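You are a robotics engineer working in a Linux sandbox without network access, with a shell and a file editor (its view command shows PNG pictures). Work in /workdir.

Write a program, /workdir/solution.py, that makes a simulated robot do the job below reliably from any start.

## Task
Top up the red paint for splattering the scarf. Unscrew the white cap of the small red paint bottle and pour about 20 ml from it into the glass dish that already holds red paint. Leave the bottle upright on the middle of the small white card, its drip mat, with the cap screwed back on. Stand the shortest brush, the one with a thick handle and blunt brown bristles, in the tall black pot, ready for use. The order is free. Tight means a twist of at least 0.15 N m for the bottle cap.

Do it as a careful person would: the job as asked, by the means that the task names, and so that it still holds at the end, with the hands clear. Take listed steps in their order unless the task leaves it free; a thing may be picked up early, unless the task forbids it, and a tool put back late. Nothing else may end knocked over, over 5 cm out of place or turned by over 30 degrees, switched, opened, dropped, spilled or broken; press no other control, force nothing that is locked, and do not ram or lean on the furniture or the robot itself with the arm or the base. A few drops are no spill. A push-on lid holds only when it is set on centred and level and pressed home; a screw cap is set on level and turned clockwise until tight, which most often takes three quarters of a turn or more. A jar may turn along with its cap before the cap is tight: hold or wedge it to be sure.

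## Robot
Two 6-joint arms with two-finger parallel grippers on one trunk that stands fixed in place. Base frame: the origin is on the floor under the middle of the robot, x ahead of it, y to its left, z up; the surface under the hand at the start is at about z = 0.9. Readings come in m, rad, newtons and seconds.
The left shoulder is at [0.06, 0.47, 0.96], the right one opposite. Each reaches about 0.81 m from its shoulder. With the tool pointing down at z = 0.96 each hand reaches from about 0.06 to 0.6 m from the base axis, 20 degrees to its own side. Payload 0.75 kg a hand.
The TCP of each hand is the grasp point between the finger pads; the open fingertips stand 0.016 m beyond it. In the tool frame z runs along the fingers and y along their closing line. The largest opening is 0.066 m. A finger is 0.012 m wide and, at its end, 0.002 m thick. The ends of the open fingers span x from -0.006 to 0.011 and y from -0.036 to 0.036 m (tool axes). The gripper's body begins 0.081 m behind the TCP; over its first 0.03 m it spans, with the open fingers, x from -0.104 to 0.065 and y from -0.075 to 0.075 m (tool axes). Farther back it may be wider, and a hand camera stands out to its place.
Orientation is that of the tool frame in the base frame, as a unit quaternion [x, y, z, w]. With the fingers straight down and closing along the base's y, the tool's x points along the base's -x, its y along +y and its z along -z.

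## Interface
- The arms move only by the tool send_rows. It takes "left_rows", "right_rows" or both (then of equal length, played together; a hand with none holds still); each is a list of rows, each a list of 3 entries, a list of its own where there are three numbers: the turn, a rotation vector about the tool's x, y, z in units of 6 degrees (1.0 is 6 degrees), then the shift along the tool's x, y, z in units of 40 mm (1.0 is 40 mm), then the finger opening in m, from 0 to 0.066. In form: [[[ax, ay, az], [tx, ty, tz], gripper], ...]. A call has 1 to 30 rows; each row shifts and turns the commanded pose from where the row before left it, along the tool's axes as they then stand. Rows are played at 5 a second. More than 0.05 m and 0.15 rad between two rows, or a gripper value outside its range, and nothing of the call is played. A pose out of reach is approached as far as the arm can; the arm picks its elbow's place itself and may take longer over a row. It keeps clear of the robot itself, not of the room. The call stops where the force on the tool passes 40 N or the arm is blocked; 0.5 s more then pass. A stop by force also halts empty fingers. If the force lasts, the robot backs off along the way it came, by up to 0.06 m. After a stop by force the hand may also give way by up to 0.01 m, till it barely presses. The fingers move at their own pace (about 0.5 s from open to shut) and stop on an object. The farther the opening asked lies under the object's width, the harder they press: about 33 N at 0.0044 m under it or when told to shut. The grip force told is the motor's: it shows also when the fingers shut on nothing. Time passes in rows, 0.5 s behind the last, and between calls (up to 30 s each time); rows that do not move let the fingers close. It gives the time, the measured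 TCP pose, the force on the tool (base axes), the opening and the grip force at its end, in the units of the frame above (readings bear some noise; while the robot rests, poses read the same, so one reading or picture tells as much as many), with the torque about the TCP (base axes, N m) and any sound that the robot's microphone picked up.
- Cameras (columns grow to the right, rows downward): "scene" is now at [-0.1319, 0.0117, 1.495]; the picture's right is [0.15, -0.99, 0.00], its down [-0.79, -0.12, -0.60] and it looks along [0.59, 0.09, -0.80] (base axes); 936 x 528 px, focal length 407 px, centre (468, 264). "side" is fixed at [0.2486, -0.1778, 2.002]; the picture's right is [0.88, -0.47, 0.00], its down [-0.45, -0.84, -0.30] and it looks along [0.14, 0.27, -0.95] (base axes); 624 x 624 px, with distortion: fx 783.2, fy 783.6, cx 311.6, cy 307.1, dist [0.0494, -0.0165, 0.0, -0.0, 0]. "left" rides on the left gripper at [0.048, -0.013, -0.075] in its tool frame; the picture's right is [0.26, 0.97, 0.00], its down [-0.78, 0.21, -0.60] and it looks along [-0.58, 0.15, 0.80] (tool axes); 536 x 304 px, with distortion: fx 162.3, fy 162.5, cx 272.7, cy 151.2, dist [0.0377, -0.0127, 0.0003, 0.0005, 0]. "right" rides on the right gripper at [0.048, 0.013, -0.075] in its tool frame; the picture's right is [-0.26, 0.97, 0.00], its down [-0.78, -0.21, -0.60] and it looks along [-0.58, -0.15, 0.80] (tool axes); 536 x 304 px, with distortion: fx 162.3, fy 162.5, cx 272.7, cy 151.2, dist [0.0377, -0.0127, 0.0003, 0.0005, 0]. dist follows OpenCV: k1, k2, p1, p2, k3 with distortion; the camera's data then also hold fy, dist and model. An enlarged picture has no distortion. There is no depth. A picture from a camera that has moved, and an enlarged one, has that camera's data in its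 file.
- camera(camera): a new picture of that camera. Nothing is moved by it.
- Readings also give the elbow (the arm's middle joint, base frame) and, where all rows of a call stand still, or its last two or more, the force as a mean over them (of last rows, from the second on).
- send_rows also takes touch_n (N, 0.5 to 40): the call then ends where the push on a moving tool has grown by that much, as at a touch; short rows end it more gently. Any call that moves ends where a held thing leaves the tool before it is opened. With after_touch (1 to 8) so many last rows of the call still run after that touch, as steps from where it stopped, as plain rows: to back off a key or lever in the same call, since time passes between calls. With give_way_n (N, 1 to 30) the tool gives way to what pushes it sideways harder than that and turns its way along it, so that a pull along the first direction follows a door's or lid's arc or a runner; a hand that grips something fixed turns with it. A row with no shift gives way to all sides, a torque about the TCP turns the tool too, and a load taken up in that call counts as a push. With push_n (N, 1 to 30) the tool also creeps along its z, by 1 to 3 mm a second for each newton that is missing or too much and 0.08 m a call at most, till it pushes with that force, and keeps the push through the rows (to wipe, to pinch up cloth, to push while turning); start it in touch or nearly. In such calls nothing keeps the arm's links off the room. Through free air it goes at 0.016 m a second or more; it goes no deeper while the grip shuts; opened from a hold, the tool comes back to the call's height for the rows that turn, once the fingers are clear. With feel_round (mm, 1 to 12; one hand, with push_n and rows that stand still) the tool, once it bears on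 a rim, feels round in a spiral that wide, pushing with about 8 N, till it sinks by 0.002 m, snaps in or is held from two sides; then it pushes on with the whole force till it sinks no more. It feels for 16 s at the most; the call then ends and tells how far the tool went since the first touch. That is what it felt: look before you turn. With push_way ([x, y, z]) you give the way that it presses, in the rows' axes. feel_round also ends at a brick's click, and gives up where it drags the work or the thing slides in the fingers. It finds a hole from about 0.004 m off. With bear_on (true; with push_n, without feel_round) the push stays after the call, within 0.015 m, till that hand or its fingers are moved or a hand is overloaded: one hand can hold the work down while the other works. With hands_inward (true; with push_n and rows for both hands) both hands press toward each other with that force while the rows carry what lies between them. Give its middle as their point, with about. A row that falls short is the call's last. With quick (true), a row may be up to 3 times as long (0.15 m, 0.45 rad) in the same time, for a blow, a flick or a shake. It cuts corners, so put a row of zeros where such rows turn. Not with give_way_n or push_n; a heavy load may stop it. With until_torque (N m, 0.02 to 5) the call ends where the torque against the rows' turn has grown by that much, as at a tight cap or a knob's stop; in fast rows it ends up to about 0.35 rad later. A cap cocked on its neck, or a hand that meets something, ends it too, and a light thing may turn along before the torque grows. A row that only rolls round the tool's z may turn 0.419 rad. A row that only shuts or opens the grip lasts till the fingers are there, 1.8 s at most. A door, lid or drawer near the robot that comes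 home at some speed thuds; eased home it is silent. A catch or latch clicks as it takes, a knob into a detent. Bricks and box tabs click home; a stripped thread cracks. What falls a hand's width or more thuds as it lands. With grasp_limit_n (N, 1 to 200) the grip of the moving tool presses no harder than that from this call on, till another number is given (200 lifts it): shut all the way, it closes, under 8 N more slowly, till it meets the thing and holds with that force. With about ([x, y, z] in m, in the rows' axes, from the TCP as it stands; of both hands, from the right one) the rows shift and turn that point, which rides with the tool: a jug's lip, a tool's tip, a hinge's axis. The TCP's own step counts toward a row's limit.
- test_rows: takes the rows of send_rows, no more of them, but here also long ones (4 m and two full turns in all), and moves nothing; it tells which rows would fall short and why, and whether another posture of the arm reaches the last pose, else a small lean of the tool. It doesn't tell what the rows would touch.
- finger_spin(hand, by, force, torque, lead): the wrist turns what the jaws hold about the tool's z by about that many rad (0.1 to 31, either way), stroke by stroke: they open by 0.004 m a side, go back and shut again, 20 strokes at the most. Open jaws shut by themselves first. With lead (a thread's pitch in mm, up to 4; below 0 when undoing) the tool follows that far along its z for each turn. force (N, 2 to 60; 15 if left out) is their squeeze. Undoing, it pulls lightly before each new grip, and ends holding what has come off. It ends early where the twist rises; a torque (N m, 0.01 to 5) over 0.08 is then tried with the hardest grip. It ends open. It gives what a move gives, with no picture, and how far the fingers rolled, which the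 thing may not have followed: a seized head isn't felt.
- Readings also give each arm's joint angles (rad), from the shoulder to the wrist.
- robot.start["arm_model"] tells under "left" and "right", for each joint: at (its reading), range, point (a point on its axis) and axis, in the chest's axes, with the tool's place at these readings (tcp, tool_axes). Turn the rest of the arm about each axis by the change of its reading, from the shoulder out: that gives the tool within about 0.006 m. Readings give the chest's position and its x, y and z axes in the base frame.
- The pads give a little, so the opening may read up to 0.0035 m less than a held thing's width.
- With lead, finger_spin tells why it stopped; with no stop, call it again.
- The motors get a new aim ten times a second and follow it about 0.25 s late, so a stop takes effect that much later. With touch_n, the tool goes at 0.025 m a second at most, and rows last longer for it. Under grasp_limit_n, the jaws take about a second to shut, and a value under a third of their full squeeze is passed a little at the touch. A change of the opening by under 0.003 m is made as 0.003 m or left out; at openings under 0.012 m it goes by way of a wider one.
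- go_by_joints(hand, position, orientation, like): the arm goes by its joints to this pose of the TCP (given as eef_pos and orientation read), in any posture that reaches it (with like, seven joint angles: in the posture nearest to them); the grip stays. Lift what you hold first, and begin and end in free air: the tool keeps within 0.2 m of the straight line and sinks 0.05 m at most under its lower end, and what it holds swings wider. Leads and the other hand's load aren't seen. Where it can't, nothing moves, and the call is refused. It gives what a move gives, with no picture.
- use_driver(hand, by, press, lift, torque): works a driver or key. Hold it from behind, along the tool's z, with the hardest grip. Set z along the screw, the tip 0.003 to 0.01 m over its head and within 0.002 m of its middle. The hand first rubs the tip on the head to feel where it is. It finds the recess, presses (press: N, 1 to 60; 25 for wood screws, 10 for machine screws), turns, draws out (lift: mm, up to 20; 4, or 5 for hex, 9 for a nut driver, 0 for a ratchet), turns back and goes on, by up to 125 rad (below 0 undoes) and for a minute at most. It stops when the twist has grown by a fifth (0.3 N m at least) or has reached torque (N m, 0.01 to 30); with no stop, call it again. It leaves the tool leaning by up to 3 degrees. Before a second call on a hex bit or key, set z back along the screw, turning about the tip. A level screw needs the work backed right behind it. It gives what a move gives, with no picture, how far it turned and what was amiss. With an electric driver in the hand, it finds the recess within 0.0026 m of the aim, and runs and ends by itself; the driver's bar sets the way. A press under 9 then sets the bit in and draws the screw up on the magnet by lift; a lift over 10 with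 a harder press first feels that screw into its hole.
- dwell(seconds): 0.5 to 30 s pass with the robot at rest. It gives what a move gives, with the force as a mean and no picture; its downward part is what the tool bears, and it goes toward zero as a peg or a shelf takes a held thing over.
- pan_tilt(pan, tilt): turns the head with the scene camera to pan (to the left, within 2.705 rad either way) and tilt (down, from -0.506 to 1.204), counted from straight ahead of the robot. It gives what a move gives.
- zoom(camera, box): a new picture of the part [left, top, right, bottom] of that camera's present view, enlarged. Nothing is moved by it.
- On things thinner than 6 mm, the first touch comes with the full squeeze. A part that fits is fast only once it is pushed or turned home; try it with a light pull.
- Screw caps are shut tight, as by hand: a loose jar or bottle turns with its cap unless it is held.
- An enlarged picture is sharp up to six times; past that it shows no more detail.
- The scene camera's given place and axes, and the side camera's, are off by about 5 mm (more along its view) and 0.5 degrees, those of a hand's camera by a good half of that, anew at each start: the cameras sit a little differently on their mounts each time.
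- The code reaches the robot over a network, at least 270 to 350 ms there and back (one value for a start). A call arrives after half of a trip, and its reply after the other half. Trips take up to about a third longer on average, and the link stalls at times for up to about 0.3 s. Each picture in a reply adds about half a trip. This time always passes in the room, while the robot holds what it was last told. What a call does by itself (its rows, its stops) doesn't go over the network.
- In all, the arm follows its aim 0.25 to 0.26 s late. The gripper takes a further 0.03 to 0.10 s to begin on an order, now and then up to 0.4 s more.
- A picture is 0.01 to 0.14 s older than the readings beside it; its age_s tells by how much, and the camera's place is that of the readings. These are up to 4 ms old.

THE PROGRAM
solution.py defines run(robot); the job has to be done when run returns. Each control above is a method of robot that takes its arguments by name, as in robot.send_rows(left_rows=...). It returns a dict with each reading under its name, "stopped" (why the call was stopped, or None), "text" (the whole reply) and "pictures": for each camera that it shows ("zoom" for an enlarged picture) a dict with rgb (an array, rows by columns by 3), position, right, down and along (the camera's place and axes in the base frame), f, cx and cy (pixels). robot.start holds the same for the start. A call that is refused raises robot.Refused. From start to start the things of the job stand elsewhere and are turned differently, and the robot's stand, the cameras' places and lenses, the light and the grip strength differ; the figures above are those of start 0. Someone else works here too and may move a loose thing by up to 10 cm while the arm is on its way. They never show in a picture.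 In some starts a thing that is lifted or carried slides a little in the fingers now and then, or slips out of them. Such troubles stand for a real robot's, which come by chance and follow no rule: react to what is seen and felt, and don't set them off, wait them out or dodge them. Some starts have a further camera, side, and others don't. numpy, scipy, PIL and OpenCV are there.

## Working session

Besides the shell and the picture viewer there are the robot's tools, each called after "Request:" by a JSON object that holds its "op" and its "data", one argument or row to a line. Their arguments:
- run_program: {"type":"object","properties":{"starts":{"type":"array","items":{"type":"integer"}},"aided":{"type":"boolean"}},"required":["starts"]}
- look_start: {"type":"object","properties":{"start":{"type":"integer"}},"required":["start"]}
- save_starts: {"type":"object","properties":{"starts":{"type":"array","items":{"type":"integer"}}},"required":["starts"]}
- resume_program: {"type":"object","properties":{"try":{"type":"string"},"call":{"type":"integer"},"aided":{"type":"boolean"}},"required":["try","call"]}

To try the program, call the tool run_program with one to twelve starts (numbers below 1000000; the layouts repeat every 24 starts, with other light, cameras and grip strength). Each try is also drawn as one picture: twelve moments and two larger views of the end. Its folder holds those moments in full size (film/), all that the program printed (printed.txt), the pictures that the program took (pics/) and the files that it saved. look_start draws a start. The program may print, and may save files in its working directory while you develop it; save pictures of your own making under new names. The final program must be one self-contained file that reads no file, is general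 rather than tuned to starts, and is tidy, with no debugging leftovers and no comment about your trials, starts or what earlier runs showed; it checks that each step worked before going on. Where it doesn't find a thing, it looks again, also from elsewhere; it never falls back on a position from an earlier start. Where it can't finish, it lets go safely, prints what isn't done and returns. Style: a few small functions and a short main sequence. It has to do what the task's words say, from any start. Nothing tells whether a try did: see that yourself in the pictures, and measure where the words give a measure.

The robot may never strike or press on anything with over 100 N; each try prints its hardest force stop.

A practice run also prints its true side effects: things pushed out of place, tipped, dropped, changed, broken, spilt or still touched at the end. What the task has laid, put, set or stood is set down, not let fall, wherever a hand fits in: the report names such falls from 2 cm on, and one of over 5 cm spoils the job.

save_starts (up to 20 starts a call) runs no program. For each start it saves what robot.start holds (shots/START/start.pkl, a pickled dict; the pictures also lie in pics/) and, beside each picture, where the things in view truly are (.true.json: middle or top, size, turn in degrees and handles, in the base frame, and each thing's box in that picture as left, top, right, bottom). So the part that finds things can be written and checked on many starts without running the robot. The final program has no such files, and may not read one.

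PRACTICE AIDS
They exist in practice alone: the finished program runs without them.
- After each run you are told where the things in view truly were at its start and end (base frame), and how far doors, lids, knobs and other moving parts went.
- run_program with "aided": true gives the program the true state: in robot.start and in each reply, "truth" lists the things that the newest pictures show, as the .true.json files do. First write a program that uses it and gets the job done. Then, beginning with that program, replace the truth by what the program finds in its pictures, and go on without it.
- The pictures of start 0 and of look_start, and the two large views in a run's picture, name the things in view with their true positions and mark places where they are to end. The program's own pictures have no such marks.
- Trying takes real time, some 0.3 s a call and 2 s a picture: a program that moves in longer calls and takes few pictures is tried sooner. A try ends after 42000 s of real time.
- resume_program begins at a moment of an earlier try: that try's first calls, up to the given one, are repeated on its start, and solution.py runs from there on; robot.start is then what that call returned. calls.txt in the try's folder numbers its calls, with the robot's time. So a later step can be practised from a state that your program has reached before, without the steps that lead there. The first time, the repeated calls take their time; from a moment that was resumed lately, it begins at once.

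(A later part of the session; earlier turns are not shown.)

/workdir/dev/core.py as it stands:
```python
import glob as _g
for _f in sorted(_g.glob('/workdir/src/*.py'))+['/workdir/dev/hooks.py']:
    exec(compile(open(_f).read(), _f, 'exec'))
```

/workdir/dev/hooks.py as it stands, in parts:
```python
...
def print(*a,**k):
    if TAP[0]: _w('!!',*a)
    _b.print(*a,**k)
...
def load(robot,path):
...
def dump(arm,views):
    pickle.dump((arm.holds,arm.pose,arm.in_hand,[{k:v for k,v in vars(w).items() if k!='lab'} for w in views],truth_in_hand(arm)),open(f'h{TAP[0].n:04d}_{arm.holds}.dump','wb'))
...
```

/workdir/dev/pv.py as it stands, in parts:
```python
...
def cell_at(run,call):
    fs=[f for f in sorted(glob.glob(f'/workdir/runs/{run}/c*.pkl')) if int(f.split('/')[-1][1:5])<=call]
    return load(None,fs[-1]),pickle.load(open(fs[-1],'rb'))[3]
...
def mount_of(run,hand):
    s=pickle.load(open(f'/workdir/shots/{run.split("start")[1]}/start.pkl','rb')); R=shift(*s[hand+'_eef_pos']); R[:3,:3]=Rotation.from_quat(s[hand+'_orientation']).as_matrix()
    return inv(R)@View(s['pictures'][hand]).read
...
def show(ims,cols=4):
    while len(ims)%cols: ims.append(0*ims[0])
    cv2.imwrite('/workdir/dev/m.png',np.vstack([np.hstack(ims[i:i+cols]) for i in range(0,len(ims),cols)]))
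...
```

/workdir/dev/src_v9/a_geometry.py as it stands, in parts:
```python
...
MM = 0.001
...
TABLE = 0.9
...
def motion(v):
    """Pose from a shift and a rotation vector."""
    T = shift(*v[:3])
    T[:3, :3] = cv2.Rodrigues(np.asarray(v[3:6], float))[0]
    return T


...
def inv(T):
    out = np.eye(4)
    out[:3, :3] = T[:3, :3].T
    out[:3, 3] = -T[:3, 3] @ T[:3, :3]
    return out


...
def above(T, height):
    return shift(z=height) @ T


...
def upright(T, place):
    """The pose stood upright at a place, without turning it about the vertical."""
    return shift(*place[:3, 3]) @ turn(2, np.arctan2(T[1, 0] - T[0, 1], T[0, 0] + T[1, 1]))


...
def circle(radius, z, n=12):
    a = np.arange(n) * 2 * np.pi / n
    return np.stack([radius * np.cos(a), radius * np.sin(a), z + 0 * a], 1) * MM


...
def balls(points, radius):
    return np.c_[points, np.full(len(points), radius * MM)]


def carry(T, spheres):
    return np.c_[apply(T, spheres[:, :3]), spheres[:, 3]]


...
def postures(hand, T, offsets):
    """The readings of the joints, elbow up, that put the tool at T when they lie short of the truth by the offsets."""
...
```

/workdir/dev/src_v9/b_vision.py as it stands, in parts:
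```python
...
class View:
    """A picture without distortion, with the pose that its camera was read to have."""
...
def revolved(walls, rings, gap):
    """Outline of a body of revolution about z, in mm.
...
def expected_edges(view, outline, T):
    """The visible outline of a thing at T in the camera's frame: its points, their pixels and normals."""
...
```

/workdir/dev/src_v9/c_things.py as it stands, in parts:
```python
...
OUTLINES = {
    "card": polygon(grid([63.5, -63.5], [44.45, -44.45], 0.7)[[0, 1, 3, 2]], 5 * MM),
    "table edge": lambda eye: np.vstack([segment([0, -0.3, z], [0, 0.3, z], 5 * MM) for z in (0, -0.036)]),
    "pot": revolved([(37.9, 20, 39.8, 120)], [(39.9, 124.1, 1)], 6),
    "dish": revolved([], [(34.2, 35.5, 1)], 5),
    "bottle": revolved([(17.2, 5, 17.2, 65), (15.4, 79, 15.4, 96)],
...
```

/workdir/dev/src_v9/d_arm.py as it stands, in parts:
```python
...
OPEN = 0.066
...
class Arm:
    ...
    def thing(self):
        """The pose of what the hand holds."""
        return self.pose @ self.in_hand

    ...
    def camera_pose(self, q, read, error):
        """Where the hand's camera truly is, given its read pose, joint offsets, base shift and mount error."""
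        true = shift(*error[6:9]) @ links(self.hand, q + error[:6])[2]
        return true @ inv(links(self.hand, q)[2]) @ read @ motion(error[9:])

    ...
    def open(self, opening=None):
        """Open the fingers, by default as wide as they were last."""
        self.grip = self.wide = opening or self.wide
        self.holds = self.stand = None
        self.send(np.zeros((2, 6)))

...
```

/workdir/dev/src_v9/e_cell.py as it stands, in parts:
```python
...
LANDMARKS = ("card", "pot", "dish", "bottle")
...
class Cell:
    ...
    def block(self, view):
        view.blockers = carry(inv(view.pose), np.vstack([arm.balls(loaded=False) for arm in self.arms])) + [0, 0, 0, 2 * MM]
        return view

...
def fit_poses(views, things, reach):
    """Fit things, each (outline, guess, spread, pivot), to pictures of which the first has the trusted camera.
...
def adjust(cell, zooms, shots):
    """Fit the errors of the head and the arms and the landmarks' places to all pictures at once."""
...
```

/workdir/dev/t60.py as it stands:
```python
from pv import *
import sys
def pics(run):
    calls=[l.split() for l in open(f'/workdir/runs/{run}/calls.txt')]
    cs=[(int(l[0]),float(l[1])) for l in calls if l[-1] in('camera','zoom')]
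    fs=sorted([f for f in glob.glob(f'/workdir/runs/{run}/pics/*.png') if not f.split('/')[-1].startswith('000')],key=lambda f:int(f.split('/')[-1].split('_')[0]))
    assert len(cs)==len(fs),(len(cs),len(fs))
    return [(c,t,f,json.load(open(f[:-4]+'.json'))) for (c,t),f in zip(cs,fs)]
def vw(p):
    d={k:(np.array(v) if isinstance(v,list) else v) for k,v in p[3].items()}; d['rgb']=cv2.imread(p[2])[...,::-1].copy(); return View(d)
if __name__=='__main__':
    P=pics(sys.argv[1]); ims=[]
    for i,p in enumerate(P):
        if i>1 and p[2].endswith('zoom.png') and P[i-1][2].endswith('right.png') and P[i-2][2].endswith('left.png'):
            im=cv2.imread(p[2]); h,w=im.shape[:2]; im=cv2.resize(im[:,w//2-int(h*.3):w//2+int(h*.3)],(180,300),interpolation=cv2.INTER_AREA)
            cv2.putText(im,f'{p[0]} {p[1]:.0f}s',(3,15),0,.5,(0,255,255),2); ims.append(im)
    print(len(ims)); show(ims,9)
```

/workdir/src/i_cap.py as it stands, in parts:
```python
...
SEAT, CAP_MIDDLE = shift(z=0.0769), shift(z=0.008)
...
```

```bash
cd /workdir/dev; cat > t62.py <<'E'
from t60 import *
def set_arm(arm,v,mnt,opening):
    arm.read=v.read@inv(mnt); qs=postures(arm.hand,arm.read,0); arm.q=min(qs,key=lambda q:abs(q[3])); arm.opening=opening
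def recal(run,ref):
    cell,_=cell_at(ref,100); P=pics(run); ref_err=(cell.head.copy(),cell.left.error.copy(),cell.right.error.copy())
    M={h:mount_of(run,h) for h in('left','right')}
    i=next(i for i,p in enumerate(P) if p[2].endswith('left.png'))
    zooms=dict(zip(LANDMARKS,[vw(p) for p in P[i-4:i]])); cell.head=np.zeros(6); cell.left.error=np.zeros(15); cell.right.error=np.zeros(15)
    adjust(cell,zooms,[]); shots=[]
    for p in P[i:i+12]:
        h=p[2].split('_')[-1][:-4]; arm=getattr(cell,h); v=vw(p); set_arm(arm,v,M[h],OPEN); v.blockers=carry(inv(v.pose),arm.balls(loaded=False))+[0,0,0,2*MM]; v.blockers=v.blockers[v.blockers[:,2]>v.blockers[:,3]+5*MM]
        shots.append((arm,arm.q,v))
    print('fit',adjust(cell,zooms,shots))
    for a,b in zip(ref_err,(cell.head,cell.left.error,cell.right.error)): print((a*1000).round(1),'\n',(b*1000).round(1))
    return cell,M,P
def triples(cell,M,P):
    for i,p in enumerate(P):
        if i>1 and p[2].endswith('zoom.png') and P[i-1][2].endswith('right.png') and P[i-2][2].endswith('left.png'):
            z,r,l=vw(p),vw(P[i-1]),vw(P[i-2]); set_arm(cell.left,l,M['left'],.0287); set_arm(cell.right,r,M['right'],.0275)
            z.pose=z.read@motion(cell.head); cell.block(z)
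            for v,arm in((l,cell.left),(r,cell.right)):
                v.pose=arm.camera_pose(arm.q,v.read,arm.error); cell.block(v); v.blockers=v.blockers[v.blockers[:,2]>v.blockers[:,3]+5*MM]
            yield p[0],[z,r,l]
if __name__=='__main__':
    run,ref=sys.argv[1:3]
    cell,M,P=recal(run,ref); c2,_=cell_at(ref,400); left,right=cell.arms; left.in_hand=c2.left.taken; right.in_hand=c2.right.in_hand
    out=[]; ims=[]
    for call,views in triples(cell,M,P):
        out.append((call,left.pose,left.in_hand,right.pose,right.in_hand,[{k:v for k,v in vars(w).items() if k!='lab'} for w in views]))
        spread, pivots = [0.004, 0.004, 0.004, 0.03, 0.03, 1e-6], (SEAT @ CAP_MIDDLE, CAP_MIDDLE)
        poses, held = fit_poses(views, [(OUTLINES["open bottle"], left.thing, spread, pivots[0]),(OUTLINES["cap"], right.thing, spread, pivots[1])], 16)
        print(call,np.round(held,2),(poses[1] @ pivots[1] - poses[0] @ pivots[0])[:3, 3] / MM, poses[0][:3, 2], poses[1][:3, 2],'prior',((right.thing@pivots[1]-left.thing@pivots[0])[:3,3]/MM))
        left.in_hand = inv(left.pose) @ upright(poses[0], poses[0] @ pivots[0]) @ inv(pivots[0]); right.in_hand = inv(right.pose) @ poses[1]
    pickle.dump(out,open(f'pairs_{run}.pkl','wb'))
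E
python t62.py 051_start125 052_start125
```

```text
fit 0.8510009845749918
[ 2.5  3.9  4.4  3.2 -3.5 -3.5] 
 [ 3.9  3.2  5.5  3.3 -4.9 -4.7]
[-11.5   6.4 -12.2  39.2  54.4 -21.    6.4   1.9   1.2  -1.2   0.6   0.9   1.5  -1.   -0.4] 
 [-13.8   6.4 -11.7  39.5  54.3 -21.5   6.4   0.8   1.6  -1.5   0.4   1.    1.6  -0.6   0.2]
[ 14.4   2.3  -1.5 -38.9 -18.4  18.3  -4.3  -1.   -0.7   1.1  -0.3  -2.5   2.7   3.9   2.8] 
 [ 10.9   2.6  -1.7 -40.5 -19.9  14.1  -5.6   0.6   0.2   0.4  -1.1  -1.6   1.7   5.1   3.7]
268 [0.52 0.68] [-0.68 15.66 54.36] [0.12 0.02 0.99] [-0.03 -0.01  1.  ] prior [-2.85 20.83 53.2 ]
382 [0.34 0.68] [ 7.95  8.73 60.59] [0.02 0.04 1.  ] [-0.03  0.    1.  ] prior [ 1.91 13.16 60.37]
391 [0.51 0.59] [ 6.62  7.95 49.75] [-0.03  0.01  1.  ] [-0.01  0.01  1.  ] prior [ 5.86 12.69 51.28]
402 [0.53 0.66] [ 7.4   5.36 39.  ] [-0.02 -0.01  1.  ] [0.01 0.02 1.  ] prior [ 6.2   5.66 36.87]
418 [0.43 0.66] [10.35  1.92 34.49] [-0.04 -0.02  1.  ] [-0.02  0.02  1.  ] prior [ 9.96  2.62 36.28]
424 [0.42 0.67] [11.41  2.54 32.34] [-0.04 -0.01  1.  ] [-0.01 -0.    1.  ] prior [11.72  3.42 33.64]
442 [0.47 0.67] [ 7.83  3.46 45.67] [-0.01  0.01  1.  ] [0.01 0.03 1.  ] prior [10.22  3.23 43.45]
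451 [0.49 0.68] [ 8.78  4.04 45.18] [0.02 0.01 1.  ] [-0.01  0.    1.  ] prior [10.54  4.7  43.76]
467 [0.5  0.63] [10.57 -0.34 31.47] [-0.01  0.03  1.  ] [ 0. -0.  1.] prior [ 8.94  2.9  35.55]
486 [0.48 0.72] [12.64 -0.68 33.5 ] [-0.03  0.    1.  ] [-0. -0.  1.] prior [12.12 -0.36 32.02]
492 [0.52 0.73] [14.57  2.94 30.82] [-0.    0.02  1.  ] [0.04 0.   1.  ] prior [15.31  3.35 32.59]
565 [0.57 0.62] [10.11 -1.34 51.88] [-0.    0.03  1.  ] [0.02 0.01 1.  ] prior [10.9  -1.19 49.86]
573 [0.53 0.64] [ 3.62  0.09 44.7 ] [0.02 0.03 1.  ] [0.06 0.01 1.  ] prior [ 6.64 -0.07 46.99]
585 [0.51 0.65] [ 6.79 -0.2  29.15] [-0.02  0.03  1.  ] [0.06 0.02 1.  ] prior [ 4.43  0.04 31.49]
602 [0.56 0.7 ] [ 3.27 -0.35 25.12] [0.02 0.02 1.  ] [-0.   -0.01  1.  ] prior [ 6.65 -0.47 28.01]
608 [0.56 0.44] [ 1.45  4.01 23.65] [0.02 0.01 1.  ] [-0.   -0.01  1.  ] prior [ 4.93  3.57 22.97]
682 [0.56 0.62] [ 1.69 -1.61 41.4 ] [0.01 0.02 1.  ] [-0.02 -0.01  1.  ] prior [ 1.48 -1.23 46.43]
693 [0.51 0.63] [ 1.09  0.22 33.2 ] [0.03 0.02 1.  ] [ 0.   -0.02  1.  ] prior [ 0.29 -0.1  33.42]
705 [0.52 0.64] [ 2.04 -0.55 20.28] [-0.02  0.02  1.  ] [ 0.   -0.01  1.  ] prior [ 0.05 -0.25 22.65]
723 [0.52 0.65] [ 2.18 -1.91 22.85] [0.03 0.01 1.  ] [-0.02 -0.03  1.  ] prior [ 4.32 -2.58 19.88]
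729 [0.55 0.59] [ 6.54 -1.74 23.2 ] [0.03 0.01 1.  ] [ 0.01 -0.01  1.  ] prior [ 7.55 -0.24 21.7 ]
799 [0.57 0.56] [ 3.57  1.66 40.83] [0.02 0.02 1.  ] [-0.02 -0.02  1.  ] prior [ 4.74 -0.92 40.15]
808 [0.56 0.58] [ 3.86  1.25 27.15] [0.02 0.02 1.  ] [0. 0. 1.] prior [ 1.73  1.81 29.23]
815 [0.55 0.57] [ 1.86  1.26 23.8 ] [0.   0.03 1.  ] [-0.   -0.01  1.  ] prior [ 3.08 -0.57 22.11]
834 [0.52 0.67] [ 2.22 -0.52 21.85] [0.04 0.02 1.  ] [ 0.   -0.01  1.  ] prior [ 0.77  3.07 23.75]
840 [0.53 0.42] [ 9.14  5.79 17.73] [0.01 0.01 1.  ] [ 0.01 -0.01  1.  ] prior [ 5.82  4.63 17.65]
914 [0.6 0.6] [ 5.95 -0.23 34.57] [-0.02  0.03  1.  ] [-0.03 -0.01  1.  ] prior [ 6.18  0.83 38.95]
922 [0.58 0.63] [ 3.25 -0.47 30.24] [-0.02  0.03  1.  ] [ 0.01 -0.02  1.  ] prior [ 2.69 -0.39 30.73]
936 [0.55 0.65] [ 3.88 -1.32 17.79] [-0.02  0.03  1.  ] [ 0.01 -0.01  1.  ] prior [ 3.79 -1.52 17.58]
952 [0.52 0.61] [ 3.79 -0.77 17.43] [0.01 0.01 1.  ] [ 0.   -0.03  1.  ] prior [ 3.58 -0.85 18.11]
958 [0.53 0.42] [ 1.42  2.29 11.44] [-0.01  0.03  1.  ] [-0.03 -0.07  1.  ] prior [1.97 0.92 8.58]
1034 [0.62 0.67] [ 1.79 -1.75 45.18] [-0.02  0.02  1.  ] [-0.04 -0.01  1.  ] prior [ 4.8   0.55 45.61]
1044 [0.6  0.61] [ 0.08 -0.11 34.52] [-0.01  0.02  1.  ] [-0.01  0.01  1.  ] prior [-0.2  -0.11 34.88]
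1056 [0.58 0.62] [-0.51 -1.08 22.39] [-0.01  0.02  1.  ] [-0.    0.02  1.  ] prior [-0.84 -0.78 22.92]
1068 [0.51 0.71] [-0.68 -1.2   9.52] [-0.    0.03  1.  ] [-0.01  0.01  1.  ] prior [-0.64 -0.82  9.11]
1087 [0.49 0.68] [-0.18  0.02  2.78] [-0.01  0.02  1.  ] [-0.02 -0.01  1.  ] prior [-0.33 -0.81  3.04]
1095 [0.51 0.61] [-0.56 -0.07  0.99] [0.02 0.02 1.  ] [ 0.01 -0.02  1.  ] prior [-1.85  0.82  0.64]
```

```bash
cd /workdir/dev; python - <<'E'
s=open('t62.py').read()
s=s.replace("def set_arm(arm,v,mnt,opening):","def set_arm(arm,v,mnt,opening,like=None):")
s=s.replace("arm.q=min(qs,key=lambda q:abs(q[3]))","arm.q=min(qs,key=lambda q:abs(q[3]) if like is None else abs(q-like).sum())")
s=s.replace("set_arm(cell.left,l,M['left'],.0287)","set_arm(cell.left,l,M['left'],.0287,LIKE[0])")
s=s.replace("def recal","LIKE=[None]\ndef recal")
s=s.replace("    out=[]; ims=[]","    out=[]; ims=[]; LIKE[0]=cell_at(ref,300)[0].left.q; print(LIKE)")
open('t62.py','w').write(s)
E
python t62.py 051_start125 052_start125 | tail -39
```

```text
 [ 10.9   2.6  -1.7 -40.5 -19.9  14.1  -5.6   0.6   0.2   0.4  -1.1  -1.6   1.7   5.1   3.7]
[array([ 1.56,  0.84,  1.34, -1.59,  1.48,  2.19])]
268 [0.69 0.86] [-0.87 -0.   35.95] [-0.01 -0.01  1.  ] [-0.02 -0.03  1.  ] prior [-1.6   3.12 40.84]
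382 [0.71 0.87] [ 2.75 -2.53 42.05] [-0.  0.  1.] [-0.02 -0.01  1.  ] prior [ 1.73 -2.86 42.06]
391 [0.69 0.87] [ 0.73  1.49 32.76] [-0.01  0.02  1.  ] [-0.01 -0.    1.  ] prior [ 0.66  1.43 32.72]
402 [0.67 0.86] [ 0.49 -0.75 19.82] [-0.02 -0.    1.  ] [-0.    0.01  1.  ] prior [ 0.31 -0.84 19.89]
418 [0.65 0.82] [ 2.25 -4.09 17.77] [0.   0.01 1.  ] [-0.01  0.01  1.  ] prior [ 2.93 -3.45 17.24]
424 [0.63 0.88] [ 4.44 -2.27 16.97] [-0.01 -0.    1.  ] [-0.01 -0.02  1.  ] prior [ 3.62 -2.5  16.92]
442 [0.72 0.83] [ 2.   -1.56 29.28] [-0.01  0.01  1.  ] [0.01 0.01 1.  ] prior [ 3.32 -1.67 28.04]
451 [0.71 0.82] [ 4.38 -0.56 28.16] [-0.02  0.01  1.  ] [-0.   -0.01  1.  ] prior [ 4.77 -0.29 27.41]
467 [0.68 0.85] [ 5.94 -1.45 17.51] [-0.    0.01  1.  ] [-0.02 -0.01  1.  ] prior [ 4.49 -1.7  18.6 ]
486 [0.68 0.8 ] [ 7.41 -1.69 17.64] [-0.01  0.    1.  ] [-0.01 -0.    1.  ] prior [ 7.57 -1.38 18.1 ]
492 [0.62 0.77] [10.43  2.45 16.09] [-0.01  0.01  1.  ] [0.03 0.   1.  ] prior [10.08  2.39 16.62]
565 [0.66 0.8 ] [ 5.88 -1.81 37.1 ] [-0.01  0.01  1.  ] [0.01 0.02 1.  ] prior [ 6.78 -1.85 35.12]
573 [0.67 0.86] [ 1.01 -0.52 34.06] [0.   0.01 1.  ] [0.01 0.   1.  ] prior [ 2.33 -0.59 32.14]
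585 [0.72 0.83] [ 1.39 -0.39 21.77] [0.01 0.01 1.  ] [0.01 0.   1.  ] prior [ 1.82 -0.57 20.85]
602 [0.55 0.91] [ 0.18 -0.06 22.27] [-0.01 -0.02  1.  ] [ 0.   -0.01  1.  ] prior [ 1.2  -0.61 20.69]
608 [0.61 0.63] [ 1.79  2.83 23.32] [ 0.   -0.01  1.  ] [ 0.02 -0.01  1.  ] prior [ 1.85  3.9  20.09]
682 [0.7  0.84] [ 1.86 -1.66 41.1 ] [0.01 0.01 1.  ] [-0.02 -0.02  1.  ] prior [ 1.79 -2.34 46.13]
693 [0.67 0.81] [ 0.6  -0.14 33.96] [0.01 0.01 1.  ] [ 0.01 -0.02  1.  ] prior [ 0.45 -0.15 33.12]
705 [0.66 0.83] [-0.71  0.14 23.31] [ 0.01 -0.02  1.  ] [ 0.01 -0.02  1.  ] prior [-0.44 -0.62 23.4 ]
723 [0.59 0.85] [ 1.79 -1.71 23.42] [ 0.01 -0.02  1.  ] [-0.01 -0.03  1.  ] prior [ 1.54 -1.95 22.93]
729 [0.62 0.72] [ 6.56 -1.73 23.19] [0.03 0.   1.  ] [ 0.03 -0.03  1.  ] prior [ 7.16 -0.07 22.29]
799 [0.71 0.8 ] [ 5.18 -0.71 38.99] [0.01 0.02 1.  ] [-0.03 -0.01  1.  ] prior [ 4.76 -0.9  40.11]
808 [0.59 0.86] [ 0.55  0.3  30.97] [0.03 0.01 1.  ] [ 0. -0.  1.] prior [ 3.27 -0.63 27.38]
815 [0.56 0.86] [ 1.18 -1.19 24.93] [ 0.03 -0.02  1.  ] [0.01 0.   1.  ] prior [-0.22 -1.51 25.95]
834 [0.54 0.82] [ 0.46  0.06 24.11] [ 0.03 -0.01  1.  ] [ 0.03 -0.02  1.  ] prior [ 0.09  0.67 24.76]
840 [0.62 0.53] [ 6.92  5.87 20.95] [0.03 0.   1.  ] [ 0.01 -0.02  1.  ] prior [ 4.09  5.31 19.79]
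914 [0.69 0.81] [ 2.68  0.15 38.75] [0.01 0.02 1.  ] [-0.03 -0.01  1.  ] prior [ 3.92  0.81 42.28]
922 [0.67 0.87] [-0.09 -0.1  34.8 ] [0.01 0.01 1.  ] [ 0.01 -0.02  1.  ] prior [-0.56 -0.   34.92]
936 [0.56 0.85] [-1.9  -0.41 24.72] [ 0.02 -0.    1.  ] [ 0.01 -0.02  1.  ] prior [ 0.45 -1.15 22.14]
952 [0.5  0.86] [-0.73  0.11 26.65] [ 0.02 -0.04  1.  ] [ 0.01 -0.04  1.  ] prior [-2.18 -0.06 25.14]
958 [0.56 0.51] [-2.65  1.1  17.19] [0.04 0.01 1.  ] [ 0.01 -0.06  1.  ] prior [-2.51  2.14 17.52]
1034 [0.61 0.74] [-2.77 -0.7  51.44] [ 0.02 -0.02  1.  ] [-0.02 -0.02  1.  ] prior [ 0.67 -1.04 51.77]
1044 [0.65 0.83] [-5.35  0.11 42.09] [0.04 0.01 1.  ] [-0.01  0.    1.  ] prior [-4.8   0.9  41.12]
1056 [0.61 0.9 ] [-5.3  -0.54 32.49] [0.04 0.   1.  ] [0.   0.01 1.  ] prior [-6.28 -0.57 30.48]
1068 [0.59 0.75] [-6.03 -0.63 16.8 ] [0.04 0.01 1.  ] [-0.    0.02  1.  ] prior [-5.42 -0.27 19.21]
1087 [0.55 0.74] [-5.39 -0.03 10.19] [ 0.   -0.01  1.  ] [-0.01 -0.    1.  ] prior [-5.66 -0.15 10.24]
1095 [0.53 0.82] [-3.93  0.72  9.46] [ 0.   -0.02  1.  ] [-0.   -0.01  1.  ] prior [-7.96  2.33  8.09]
```

```bash
cd /workdir/dev; cat > t63.py <<'E'
from t60 import *
def views_of(ds):
    out=[]
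    for d in ds:
        v=View.__new__(View); vars(v).update(d); v.lab=cv2.GaussianBlur(cv2.cvtColor(v.rgb,cv2.COLOR_RGB2LAB).astype(np.float32),(0,0),1.1); out.append(v)
    return out
LAST=[None]
import core
def sk(s,x): LAST[0]=(s,x)
fit_poses.__globals__['sketch']=sk
def draw(size=400,text=''):
    s,x=LAST[0]; views=[]; ims=[]
    for v,_,_ in s:
        if not any(v is w for w in views): views.append(v)
    for v in views:
        im=v.rgb[...,::-1].copy(); allp=[]
        for k,(w,o,p) in enumerate([t for t in s if t[0] is v]):
            px=expected_edges(v,o,p(x))[1]; allp.append(px)
            for a in px: cv2.circle(im,tuple(np.round(a*8).astype(int)),10,[(0,255,0),(255,128,0)][k],-1,cv2.LINE_AA,3)
        px=np.vstack(allp); c=(px.min(0)+px.max(0))/2; h=int(min(max(150,np.ptp(px,axis=0).max()*.6),v.size[1]/2)); c=np.clip(c,h,v.size-h).astype(int)
        im=cv2.resize(im[c[1]-h:c[1]+h,c[0]-h:c[0]+h],(size,size),interpolation=cv2.INTER_AREA); cv2.putText(im,text,(5,20),0,.6,(0,255,255),2); ims.append(im)
    return ims
spread, pivots = [0.004, 0.004, 0.004, 0.03, 0.03, 1e-6], (SEAT @ CAP_MIDDLE, CAP_MIDDLE)
def pair(views,B,C,spread=spread): return fit_poses(views, [(OUTLINES["open bottle"], B, spread, pivots[0]),(OUTLINES["cap"], C, spread, pivots[1])], 16)
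if __name__=='__main__':
    D={d[0]:d for d in pickle.load(open('pairs_051_start125.pkl','rb'))}; ims=[]
    for c in map(int,sys.argv[1:]):
        _,lp,li,rp,ri,ds=D[c]; poses,held=pair(views_of(ds),lp@li,rp@ri); ims+=draw(500,str(c))
    show(ims,3)
E
python t63.py 402 602 705
```

```text
(no output)
```

View /workdir/dev/m.png

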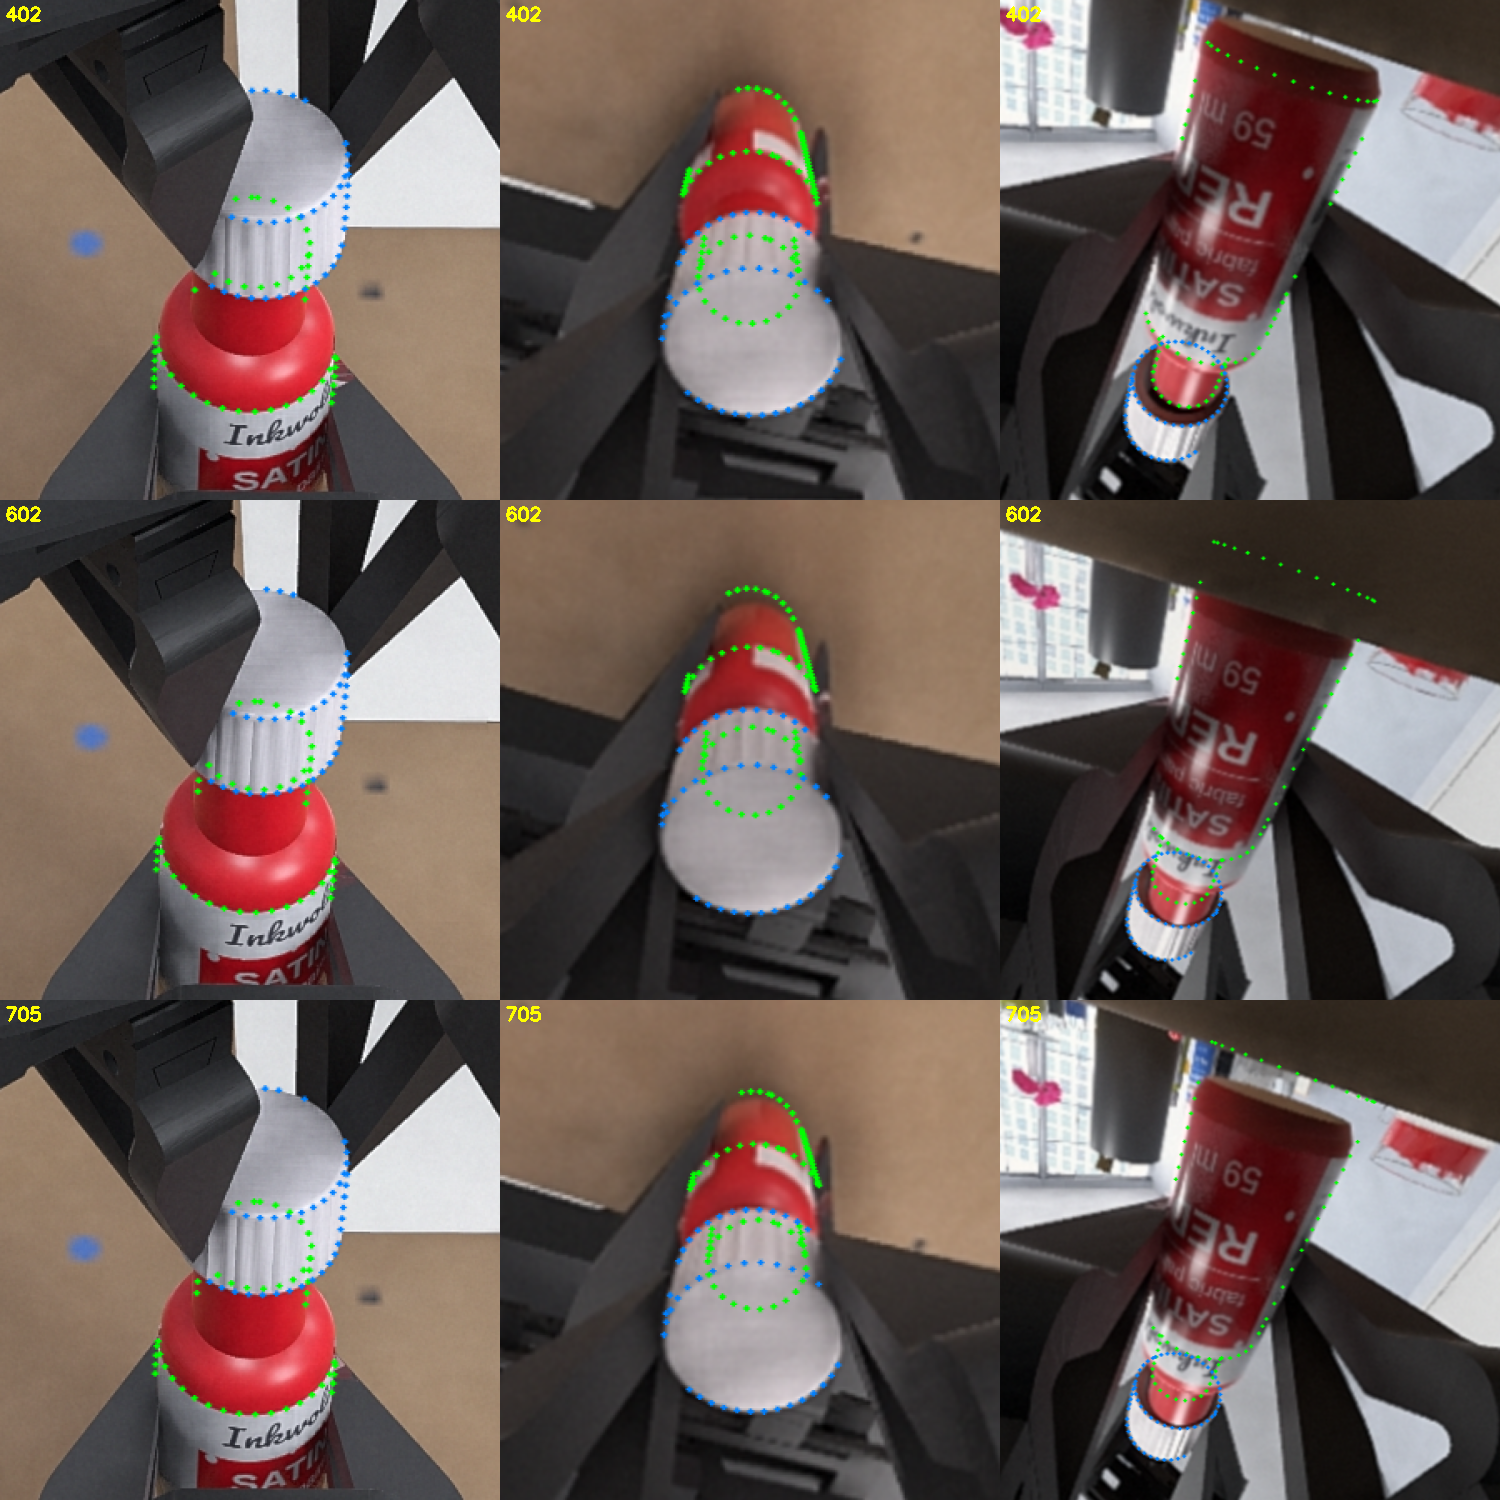

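```bash
cd /workdir/dev; python t62.py 051_start130 052_start130 | tail -12; python t62.py 051_start134 052_start134 | tail -11; cat > t64.py <<'E'
from t63 import *
NORIM=revolved([(17, 5, 17, 65)],[(16.9, 65.6, 0), (16.4, 1, 0)], 3)
def variant(views,B,C,mode):
    sb=list(spread); ob=OUTLINES['open bottle']
    if 'z' in mode:
        B=above(B,TABLE+.002-B[2,3]); sb[2]=.0015
    if 'Z' in mode:
        B=above(B,TABLE+.002-B[2,3]); sb[2]=.0005
    if 'r' in mode and (C-B@SEAT)[2,3]<.03: ob=NORIM
    return fit_poses(views,[(ob,B,sb,pivots[0]),(OUTLINES['cap'],C,spread,pivots[1])],16)
def replay(D,mode):
    li,ri=D[0][2],D[0][4]; res=[]
    for d in D:
        c,lp,_,rp,_,views=d[:6]
        poses,held=variant(views,lp@li,rp@ri,mode)
        li=inv(lp)@upright(poses[0],poses[0]@pivots[0])@inv(pivots[0]); ri=inv(rp)@poses[1]
        res.append((c,*held,*((poses[1]@pivots[1]-poses[0]@pivots[0])[:3,3]/MM),(poses[0][2,3]-TABLE)/MM))
    return np.array(res)
if __name__=='__main__':
    for run in sys.argv[2:]:
        D=[(*d[:5],views_of(d[5])) for d in pickle.load(open(f'pairs_{run}.pkl','rb'))]
        R=[replay(D,m) for m in sys.argv[1].split(',')]
        for rows in zip(*R): print(int(rows[0][0]),' | '.join('%.2f %.2f %5.1f %5.1f %5.1f z%4.1f'%tuple(r[1:]) for r in rows))
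E
python t64.py -,z,Z,Zr 051_start125
```

```text
252 [0.72 0.83] [ 0.5  -1.37 33.47] [-0.01  0.01  1.  ] [-0.01 -0.02  1.  ] prior [-2.43  1.34 32.07]
376 [0.75 0.84] [-0.31 -2.25 43.82] [-0.    0.01  1.  ] [-0.   -0.01  1.  ] prior [ 2.93 -1.99 42.18]
383 [0.75 0.83] [ 0.53  0.23 38.11] [-0.    0.01  1.  ] [ 0. -0.  1.] prior [ 0.58  0.14 38.49]
398 [0.76 0.86] [-1.12 -0.87 26.37] [-0.01  0.03  1.  ] [0.01 0.01 1.  ] prior [-0.15 -0.5  24.12]
417 [0.77 0.83] [ 0.92 -0.56 18.78] [-0.03  0.01  1.  ] [-0. -0.  1.] prior [-0.25 -0.78 18.89]
423 [0.63 0.56] [0.1  0.08 9.92] [-0.01  0.03  1.  ] [-0.03  0.03  1.  ] prior [-0.17  1.13  7.87]
484 [0.7  0.84] [-1.03 -0.16 36.11] [-0.    0.02  1.  ] [-0.03 -0.03  1.  ] prior [-0.98 -0.54 40.89]
492 [0.75 0.84] [-0.75  0.34 36.25] [-0.    0.02  1.  ] [ 0.   -0.01  1.  ] prior [-0.62  0.27 36.46]
506 [0.73 0.88] [-0.18 -0.03 22.31] [-0.01  0.02  1.  ] [-0. -0.  1.] prior [-0.46  0.07 22.4 ]
517 [0.68 0.88] [-1.65 -0.1  12.  ] [-0.01  0.01  1.  ] [0. 0. 1.] prior [-0.28 -0.39  9.74]
538 [0.65 0.77] [-1.4  -0.07  4.79] [-0.01  0.01  1.  ] [-0.    0.01  1.  ] prior [-0.29  0.01  4.13]
546 [0.59 0.84] [-1.02  1.26  3.75] [ 0.   -0.02  1.  ] [-0.  0.  1.] prior [-3.93  1.79  2.51]
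311 [0.56 0.74] [ 2.26  0.08 39.32] [0.01 0.01 1.  ] [-0.01 -0.01  1.  ] prior [ 0.12 -0.29 35.65]
428 [0.66 0.72] [-4.14 -3.6  34.21] [-0.    0.03  1.  ] [ 0.01 -0.01  1.  ] prior [-3.35 -4.08 35.09]
437 [0.69 0.77] [-4.13  1.07 21.65] [-0.01  0.03  1.  ] [ 0.02 -0.03  1.  ] prior [-3.88  2.27 22.71]
460 [0.73 0.78] [-7.37 -2.31 17.61] [0.   0.03 1.  ] [ 0.03 -0.05  1.  ] prior [-7.16 -2.54 17.54]
466 [0.59 0.76] [-5.53 -2.68 17.27] [0.   0.02 1.  ] [ 0.01 -0.05  1.  ] prior [-6.26 -2.3  16.96]
537 [0.67 0.62] [ 0.8  -3.06 43.89] [-0.01  0.04  1.  ] [-0.04 -0.01  1.  ] prior [ 0.36 -3.06 41.14]
545 [0.54 0.61] [-0.25 -1.26 35.31] [-0. -0.  1.] [-0.01 -0.03  1.  ] prior [-0.64 -1.6  35.82]
556 [0.64 0.81] [ 0.41 -0.85 23.51] [-0.    0.04  1.  ] [-0.02 -0.04  1.  ] prior [ 0.41 -0.88 23.28]
573 [0.61 0.81] [-0.5   0.96  9.33] [-0.01  0.01  1.  ] [-0.01 -0.05  1.  ] prior [-0.19  0.13  8.68]
583 [0.51 0.57] [ 1.94 -0.58  0.12] [-0.   -0.02  1.  ] [-0.   -0.02  1.  ] prior [0.82 0.27 2.48]
591 [0.55 0.51] [ 4.88  1.16 -3.64] [-0.01 -0.01  1.  ] [-0.   -0.04  1.  ] prior [11.78  4.52 -2.17]
268 0.69 0.86  -0.9  -0.0  35.9 z 1.3 | 0.69 0.85  -0.9   0.0  35.9 z 1.6 | 0.71 0.84  -0.9   0.0  35.9 z 1.9 | 0.71 0.84  -0.9   0.0  35.9 z 1.9
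382 0.71 0.87   2.8  -2.5  42.1 z 3.8 | 0.71 0.85   2.8  -2.5  42.1 z 3.0 | 0.72 0.86   2.8  -2.5  42.2 z 2.3 | 0.72 0.86   2.8  -2.5  42.2 z 2.3
391 0.69 0.87   0.7   1.5  32.8 z 3.7 | 0.69 0.87   0.4   1.5  33.3 z 2.5 | 0.70 0.89   0.7   1.5  32.9 z 2.3 | 0.70 0.89   0.7   1.5  32.9 z 2.3
402 0.67 0.86   0.5  -0.8  19.8 z 4.0 | 0.56 0.89  -2.4  -0.5  23.8 z 0.8 | 0.56 0.89  -2.4  -0.4  23.8 z 1.6 | 0.86 0.79  -0.6  -1.0  21.7 z 1.6
418 0.65 0.82   2.2  -4.1  17.8 z 0.8 | 0.64 0.83   2.2  -4.1  17.7 z 1.2 | 0.65 0.85   2.3  -4.0  17.6 z 1.8 | 0.78 0.86   2.1  -3.6  17.7 z 1.8
424 0.63 0.88   4.4  -2.3  17.0 z 0.3 | 0.65 0.88   4.6  -2.0  16.8 z 1.3 | 0.63 0.88   4.7  -2.0  16.6 z 1.9 | 0.78 0.86   4.1  -2.6  17.1 z 1.8
442 0.72 0.83   2.0  -1.6  29.3 z 1.1 | 0.61 0.83   0.9  -1.0  30.7 z 1.1 | 0.65 0.82   2.3  -1.4  28.8 z 2.1 | 0.65 0.81   2.4  -1.3  28.8 z 2.1
451 0.71 0.82   4.4  -0.6  28.2 z 0.2 | 0.65 0.87   5.5  -0.5  26.3 z 2.7 | 0.70 0.80   4.7  -0.5  27.7 z 1.7 | 0.85 0.80   4.8  -0.4  27.7 z 1.7
467 0.68 0.85   5.9  -1.5  17.5 z 1.1 | 0.68 0.84   6.0  -1.5  17.3 z 1.9 | 0.68 0.84   6.0  -1.6  17.1 z 2.0 | 0.81 0.83   5.9  -1.6  17.4 z 1.9
486 0.68 0.80   7.4  -1.7  17.6 z 1.0 | 0.66 0.84   7.3  -1.6  17.7 z 1.6 | 0.65 0.83   7.4  -1.6  17.6 z 1.9 | 0.70 0.84   7.3  -2.0  17.5 z 2.0
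492 0.62 0.77  10.4   2.4  16.1 z 1.0 | 0.60 0.76  10.5   2.4  16.0 z 1.5 | 0.60 0.74  10.4   2.4  16.1 z 1.9 | 0.70 0.78   9.9   2.8  16.5 z 1.8
565 0.66 0.80   5.9  -1.8  37.1 z 3.9 | 0.62 0.71   4.5  -1.4  38.4 z 3.4 | 0.63 0.75   4.2  -1.5  39.1 z 2.3 | 0.61 0.76   4.1  -1.5  39.3 z 2.3
573 0.67 0.86   1.0  -0.5  34.1 z 1.6 | 0.69 0.84   2.5  -0.3  32.0 z 3.7 | 0.67 0.82   1.3  -0.5  33.6 z 2.0 | 0.66 0.84   1.3  -0.5  33.6 z 2.0
585 0.72 0.83   1.4  -0.4  21.8 z 0.5 | 0.67 0.85   3.9  -0.0  19.0 z 3.5 | 0.68 0.85   3.3  -0.2  19.7 z 2.2 | 0.76 0.84   3.1  -0.7  19.8 z 2.1
602 0.55 0.91   0.2  -0.1  22.3 z-4.5 | 0.61 0.86   4.8  -0.5  15.6 z 2.6 | 0.64 0.88   3.7  -0.5  17.0 z 1.9 | 0.77 0.88   3.8  -0.7  16.8 z 1.9
608 0.61 0.63   1.8   2.8  23.3 z-6.9 | 0.61 0.56   5.8   3.8  17.4 z 0.3 | 0.60 0.55   5.4   3.8  16.9 z 1.5 | 0.78 0.60   5.4   3.1  16.6 z 1.7
682 0.70 0.84   1.9  -1.7  41.1 z-1.5 | 0.70 0.86   5.8  -1.8  35.8 z 4.5 | 0.65 0.79   2.8  -1.5  39.5 z 1.9 | 0.69 0.83   3.9  -1.8  38.3 z 2.2
693 0.67 0.81   0.6  -0.1  34.0 z-2.3 | 0.68 0.84   5.0  -0.5  28.0 z 4.2 | 0.59 0.83   0.9   1.1  33.1 z 1.9 | 0.60 0.83   0.9   1.0  33.2 z 1.8
705 0.66 0.83  -0.7   0.1  23.3 z-1.6 | 0.65 0.80   4.0  -0.4  17.5 z 3.7 | 0.67 0.81   2.8  -0.4  19.1 z 2.1 | 0.75 0.80   1.8  -0.9  20.3 z 1.8
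723 0.59 0.85   1.8  -1.7  23.4 z-4.7 | 0.67 0.83   6.0  -2.7  17.3 z 1.9 | 0.66 0.83   6.0  -2.6  17.4 z 2.0 | 0.83 0.85   5.9  -2.8  17.5 z 1.9
729 0.62 0.72   6.6  -1.7  23.2 z-7.0 | 0.64 0.78  10.7  -2.0  17.1 z 1.1 | 0.67 0.76  10.7  -1.9  17.0 z 1.8 | 0.76 0.78  10.5  -2.0  17.2 z 1.7
799 0.71 0.80   5.2  -0.7  39.0 z-1.9 | 0.72 0.79   9.2  -0.4  33.4 z 4.5 | 0.70 0.78   9.2  -0.4  33.6 z 2.7 | 0.70 0.80   9.2  -0.5  33.5 z 2.7
808 0.59 0.86   0.6   0.3  31.0 z-2.6 | 0.67 0.82   7.2  -0.5  22.2 z 4.0 | 0.68 0.84   6.0  -0.7  23.9 z 2.0 | 0.82 0.83   6.0  -0.6  24.3 z 1.9
815 0.56 0.86   1.2  -1.2  24.9 z-5.2 | 0.72 0.78   6.2  -2.0  18.0 z 1.6 | 0.69 0.79   5.6  -2.2  18.7 z 1.7 | 0.82 0.77   6.1  -2.2  18.3 z 1.8
834 0.54 0.82   0.5   0.1  24.1 z-7.1 | 0.63 0.84   5.6  -0.3  17.1 z 1.4 | 0.64 0.82   5.6  -0.2  17.0 z 1.9 | 0.76 0.84   5.5  -0.7  17.2 z 1.8
840 0.62 0.53   6.9   5.9  20.9 z-8.2 | 0.59 0.48  13.4   5.7  11.7 z 1.6 | 0.61 0.49  13.5   6.1  11.7 z 2.1 | 0.81 0.55  14.5   5.9  11.0 z 2.3
914 0.69 0.81   2.7   0.2  38.8 z-2.4 | 0.70 0.87   7.0  -0.2  32.7 z 4.3 | 0.66 0.85   6.5  -0.1  33.6 z 2.5 | 0.69 0.85   7.1  -0.1  32.9 z 2.6
922 0.67 0.87  -0.1  -0.1  34.8 z-2.2 | 0.64 0.87   1.7  -0.3  32.2 z 2.2 | 0.67 0.87   1.0  -0.1  33.0 z 1.6 | 0.80 0.89   2.9  -0.1  31.1 z 1.9
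936 0.56 0.85  -1.9  -0.4  24.7 z-1.9 | 0.66 0.86   3.7  -1.1  18.3 z 2.0 | 0.65 0.86   3.7  -1.1  18.4 z 2.0 | 0.79 0.82   3.6  -1.2  18.2 z 2.1
952 0.50 0.86  -0.7   0.1  26.7 z-8.8 | 0.61 0.89   3.9  -0.9  17.1 z 1.1 | 0.62 0.87   3.9  -0.9  17.1 z 1.8 | 0.82 0.90   3.8  -1.3  17.2 z 1.8
958 0.56 0.51  -2.7   1.1  17.2 z-8.5 | 0.53 0.56   3.5   1.4   8.8 z 1.4 | 0.53 0.51   2.6   1.7   9.7 z 1.8 | 0.74 0.57   3.7   1.1   8.5 z 1.9
1034 0.61 0.74  -2.8  -0.7  51.4 z-8.7 | 0.75 0.85   3.0  -1.9  43.2 z 1.5 | 0.75 0.83   2.9  -1.9  43.2 z 1.9 | 0.75 0.84   3.0  -1.9  43.1 z 1.9
1044 0.65 0.83  -5.3   0.1  42.1 z-9.8 | 0.76 0.88   0.8   0.0  33.3 z 1.0 | 0.74 0.86   0.8  -0.1  33.2 z 1.8 | 0.74 0.86   0.7  -0.0  33.3 z 1.8
1056 0.61 0.90  -5.3  -0.5  32.5 z-11.5 | 0.66 0.88  -0.5  -0.7  21.9 z 1.1 | 0.68 0.90  -0.5  -0.8  21.8 z 1.8 | 0.80 0.86  -0.7  -1.0  22.3 z 1.8
1068 0.59 0.75  -6.0  -0.6  16.8 z-9.3 | 0.58 0.85  -0.4  -1.1   9.0 z 1.3 | 0.57 0.85  -0.5  -1.1   9.0 z 1.9 | 0.77 0.85  -0.5  -0.9   9.2 z 1.8
1087 0.55 0.74  -5.4  -0.0  10.2 z-9.1 | 0.54 0.83  -0.0   0.2   2.4 z 1.5 | 0.54 0.82  -0.2  -0.4   2.5 z 1.9 | 0.75 0.82   0.2  -0.2   2.0 z 1.9
1095 0.53 0.82  -3.9   0.7   9.5 z-8.5 | 0.63 0.63   0.3   1.9  -7.5 z 3.5 | 0.68 0.45   1.8  -2.9  -6.5 z 2.2 | 0.80 0.80   0.3  -0.3  -1.6 z 2.1
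```

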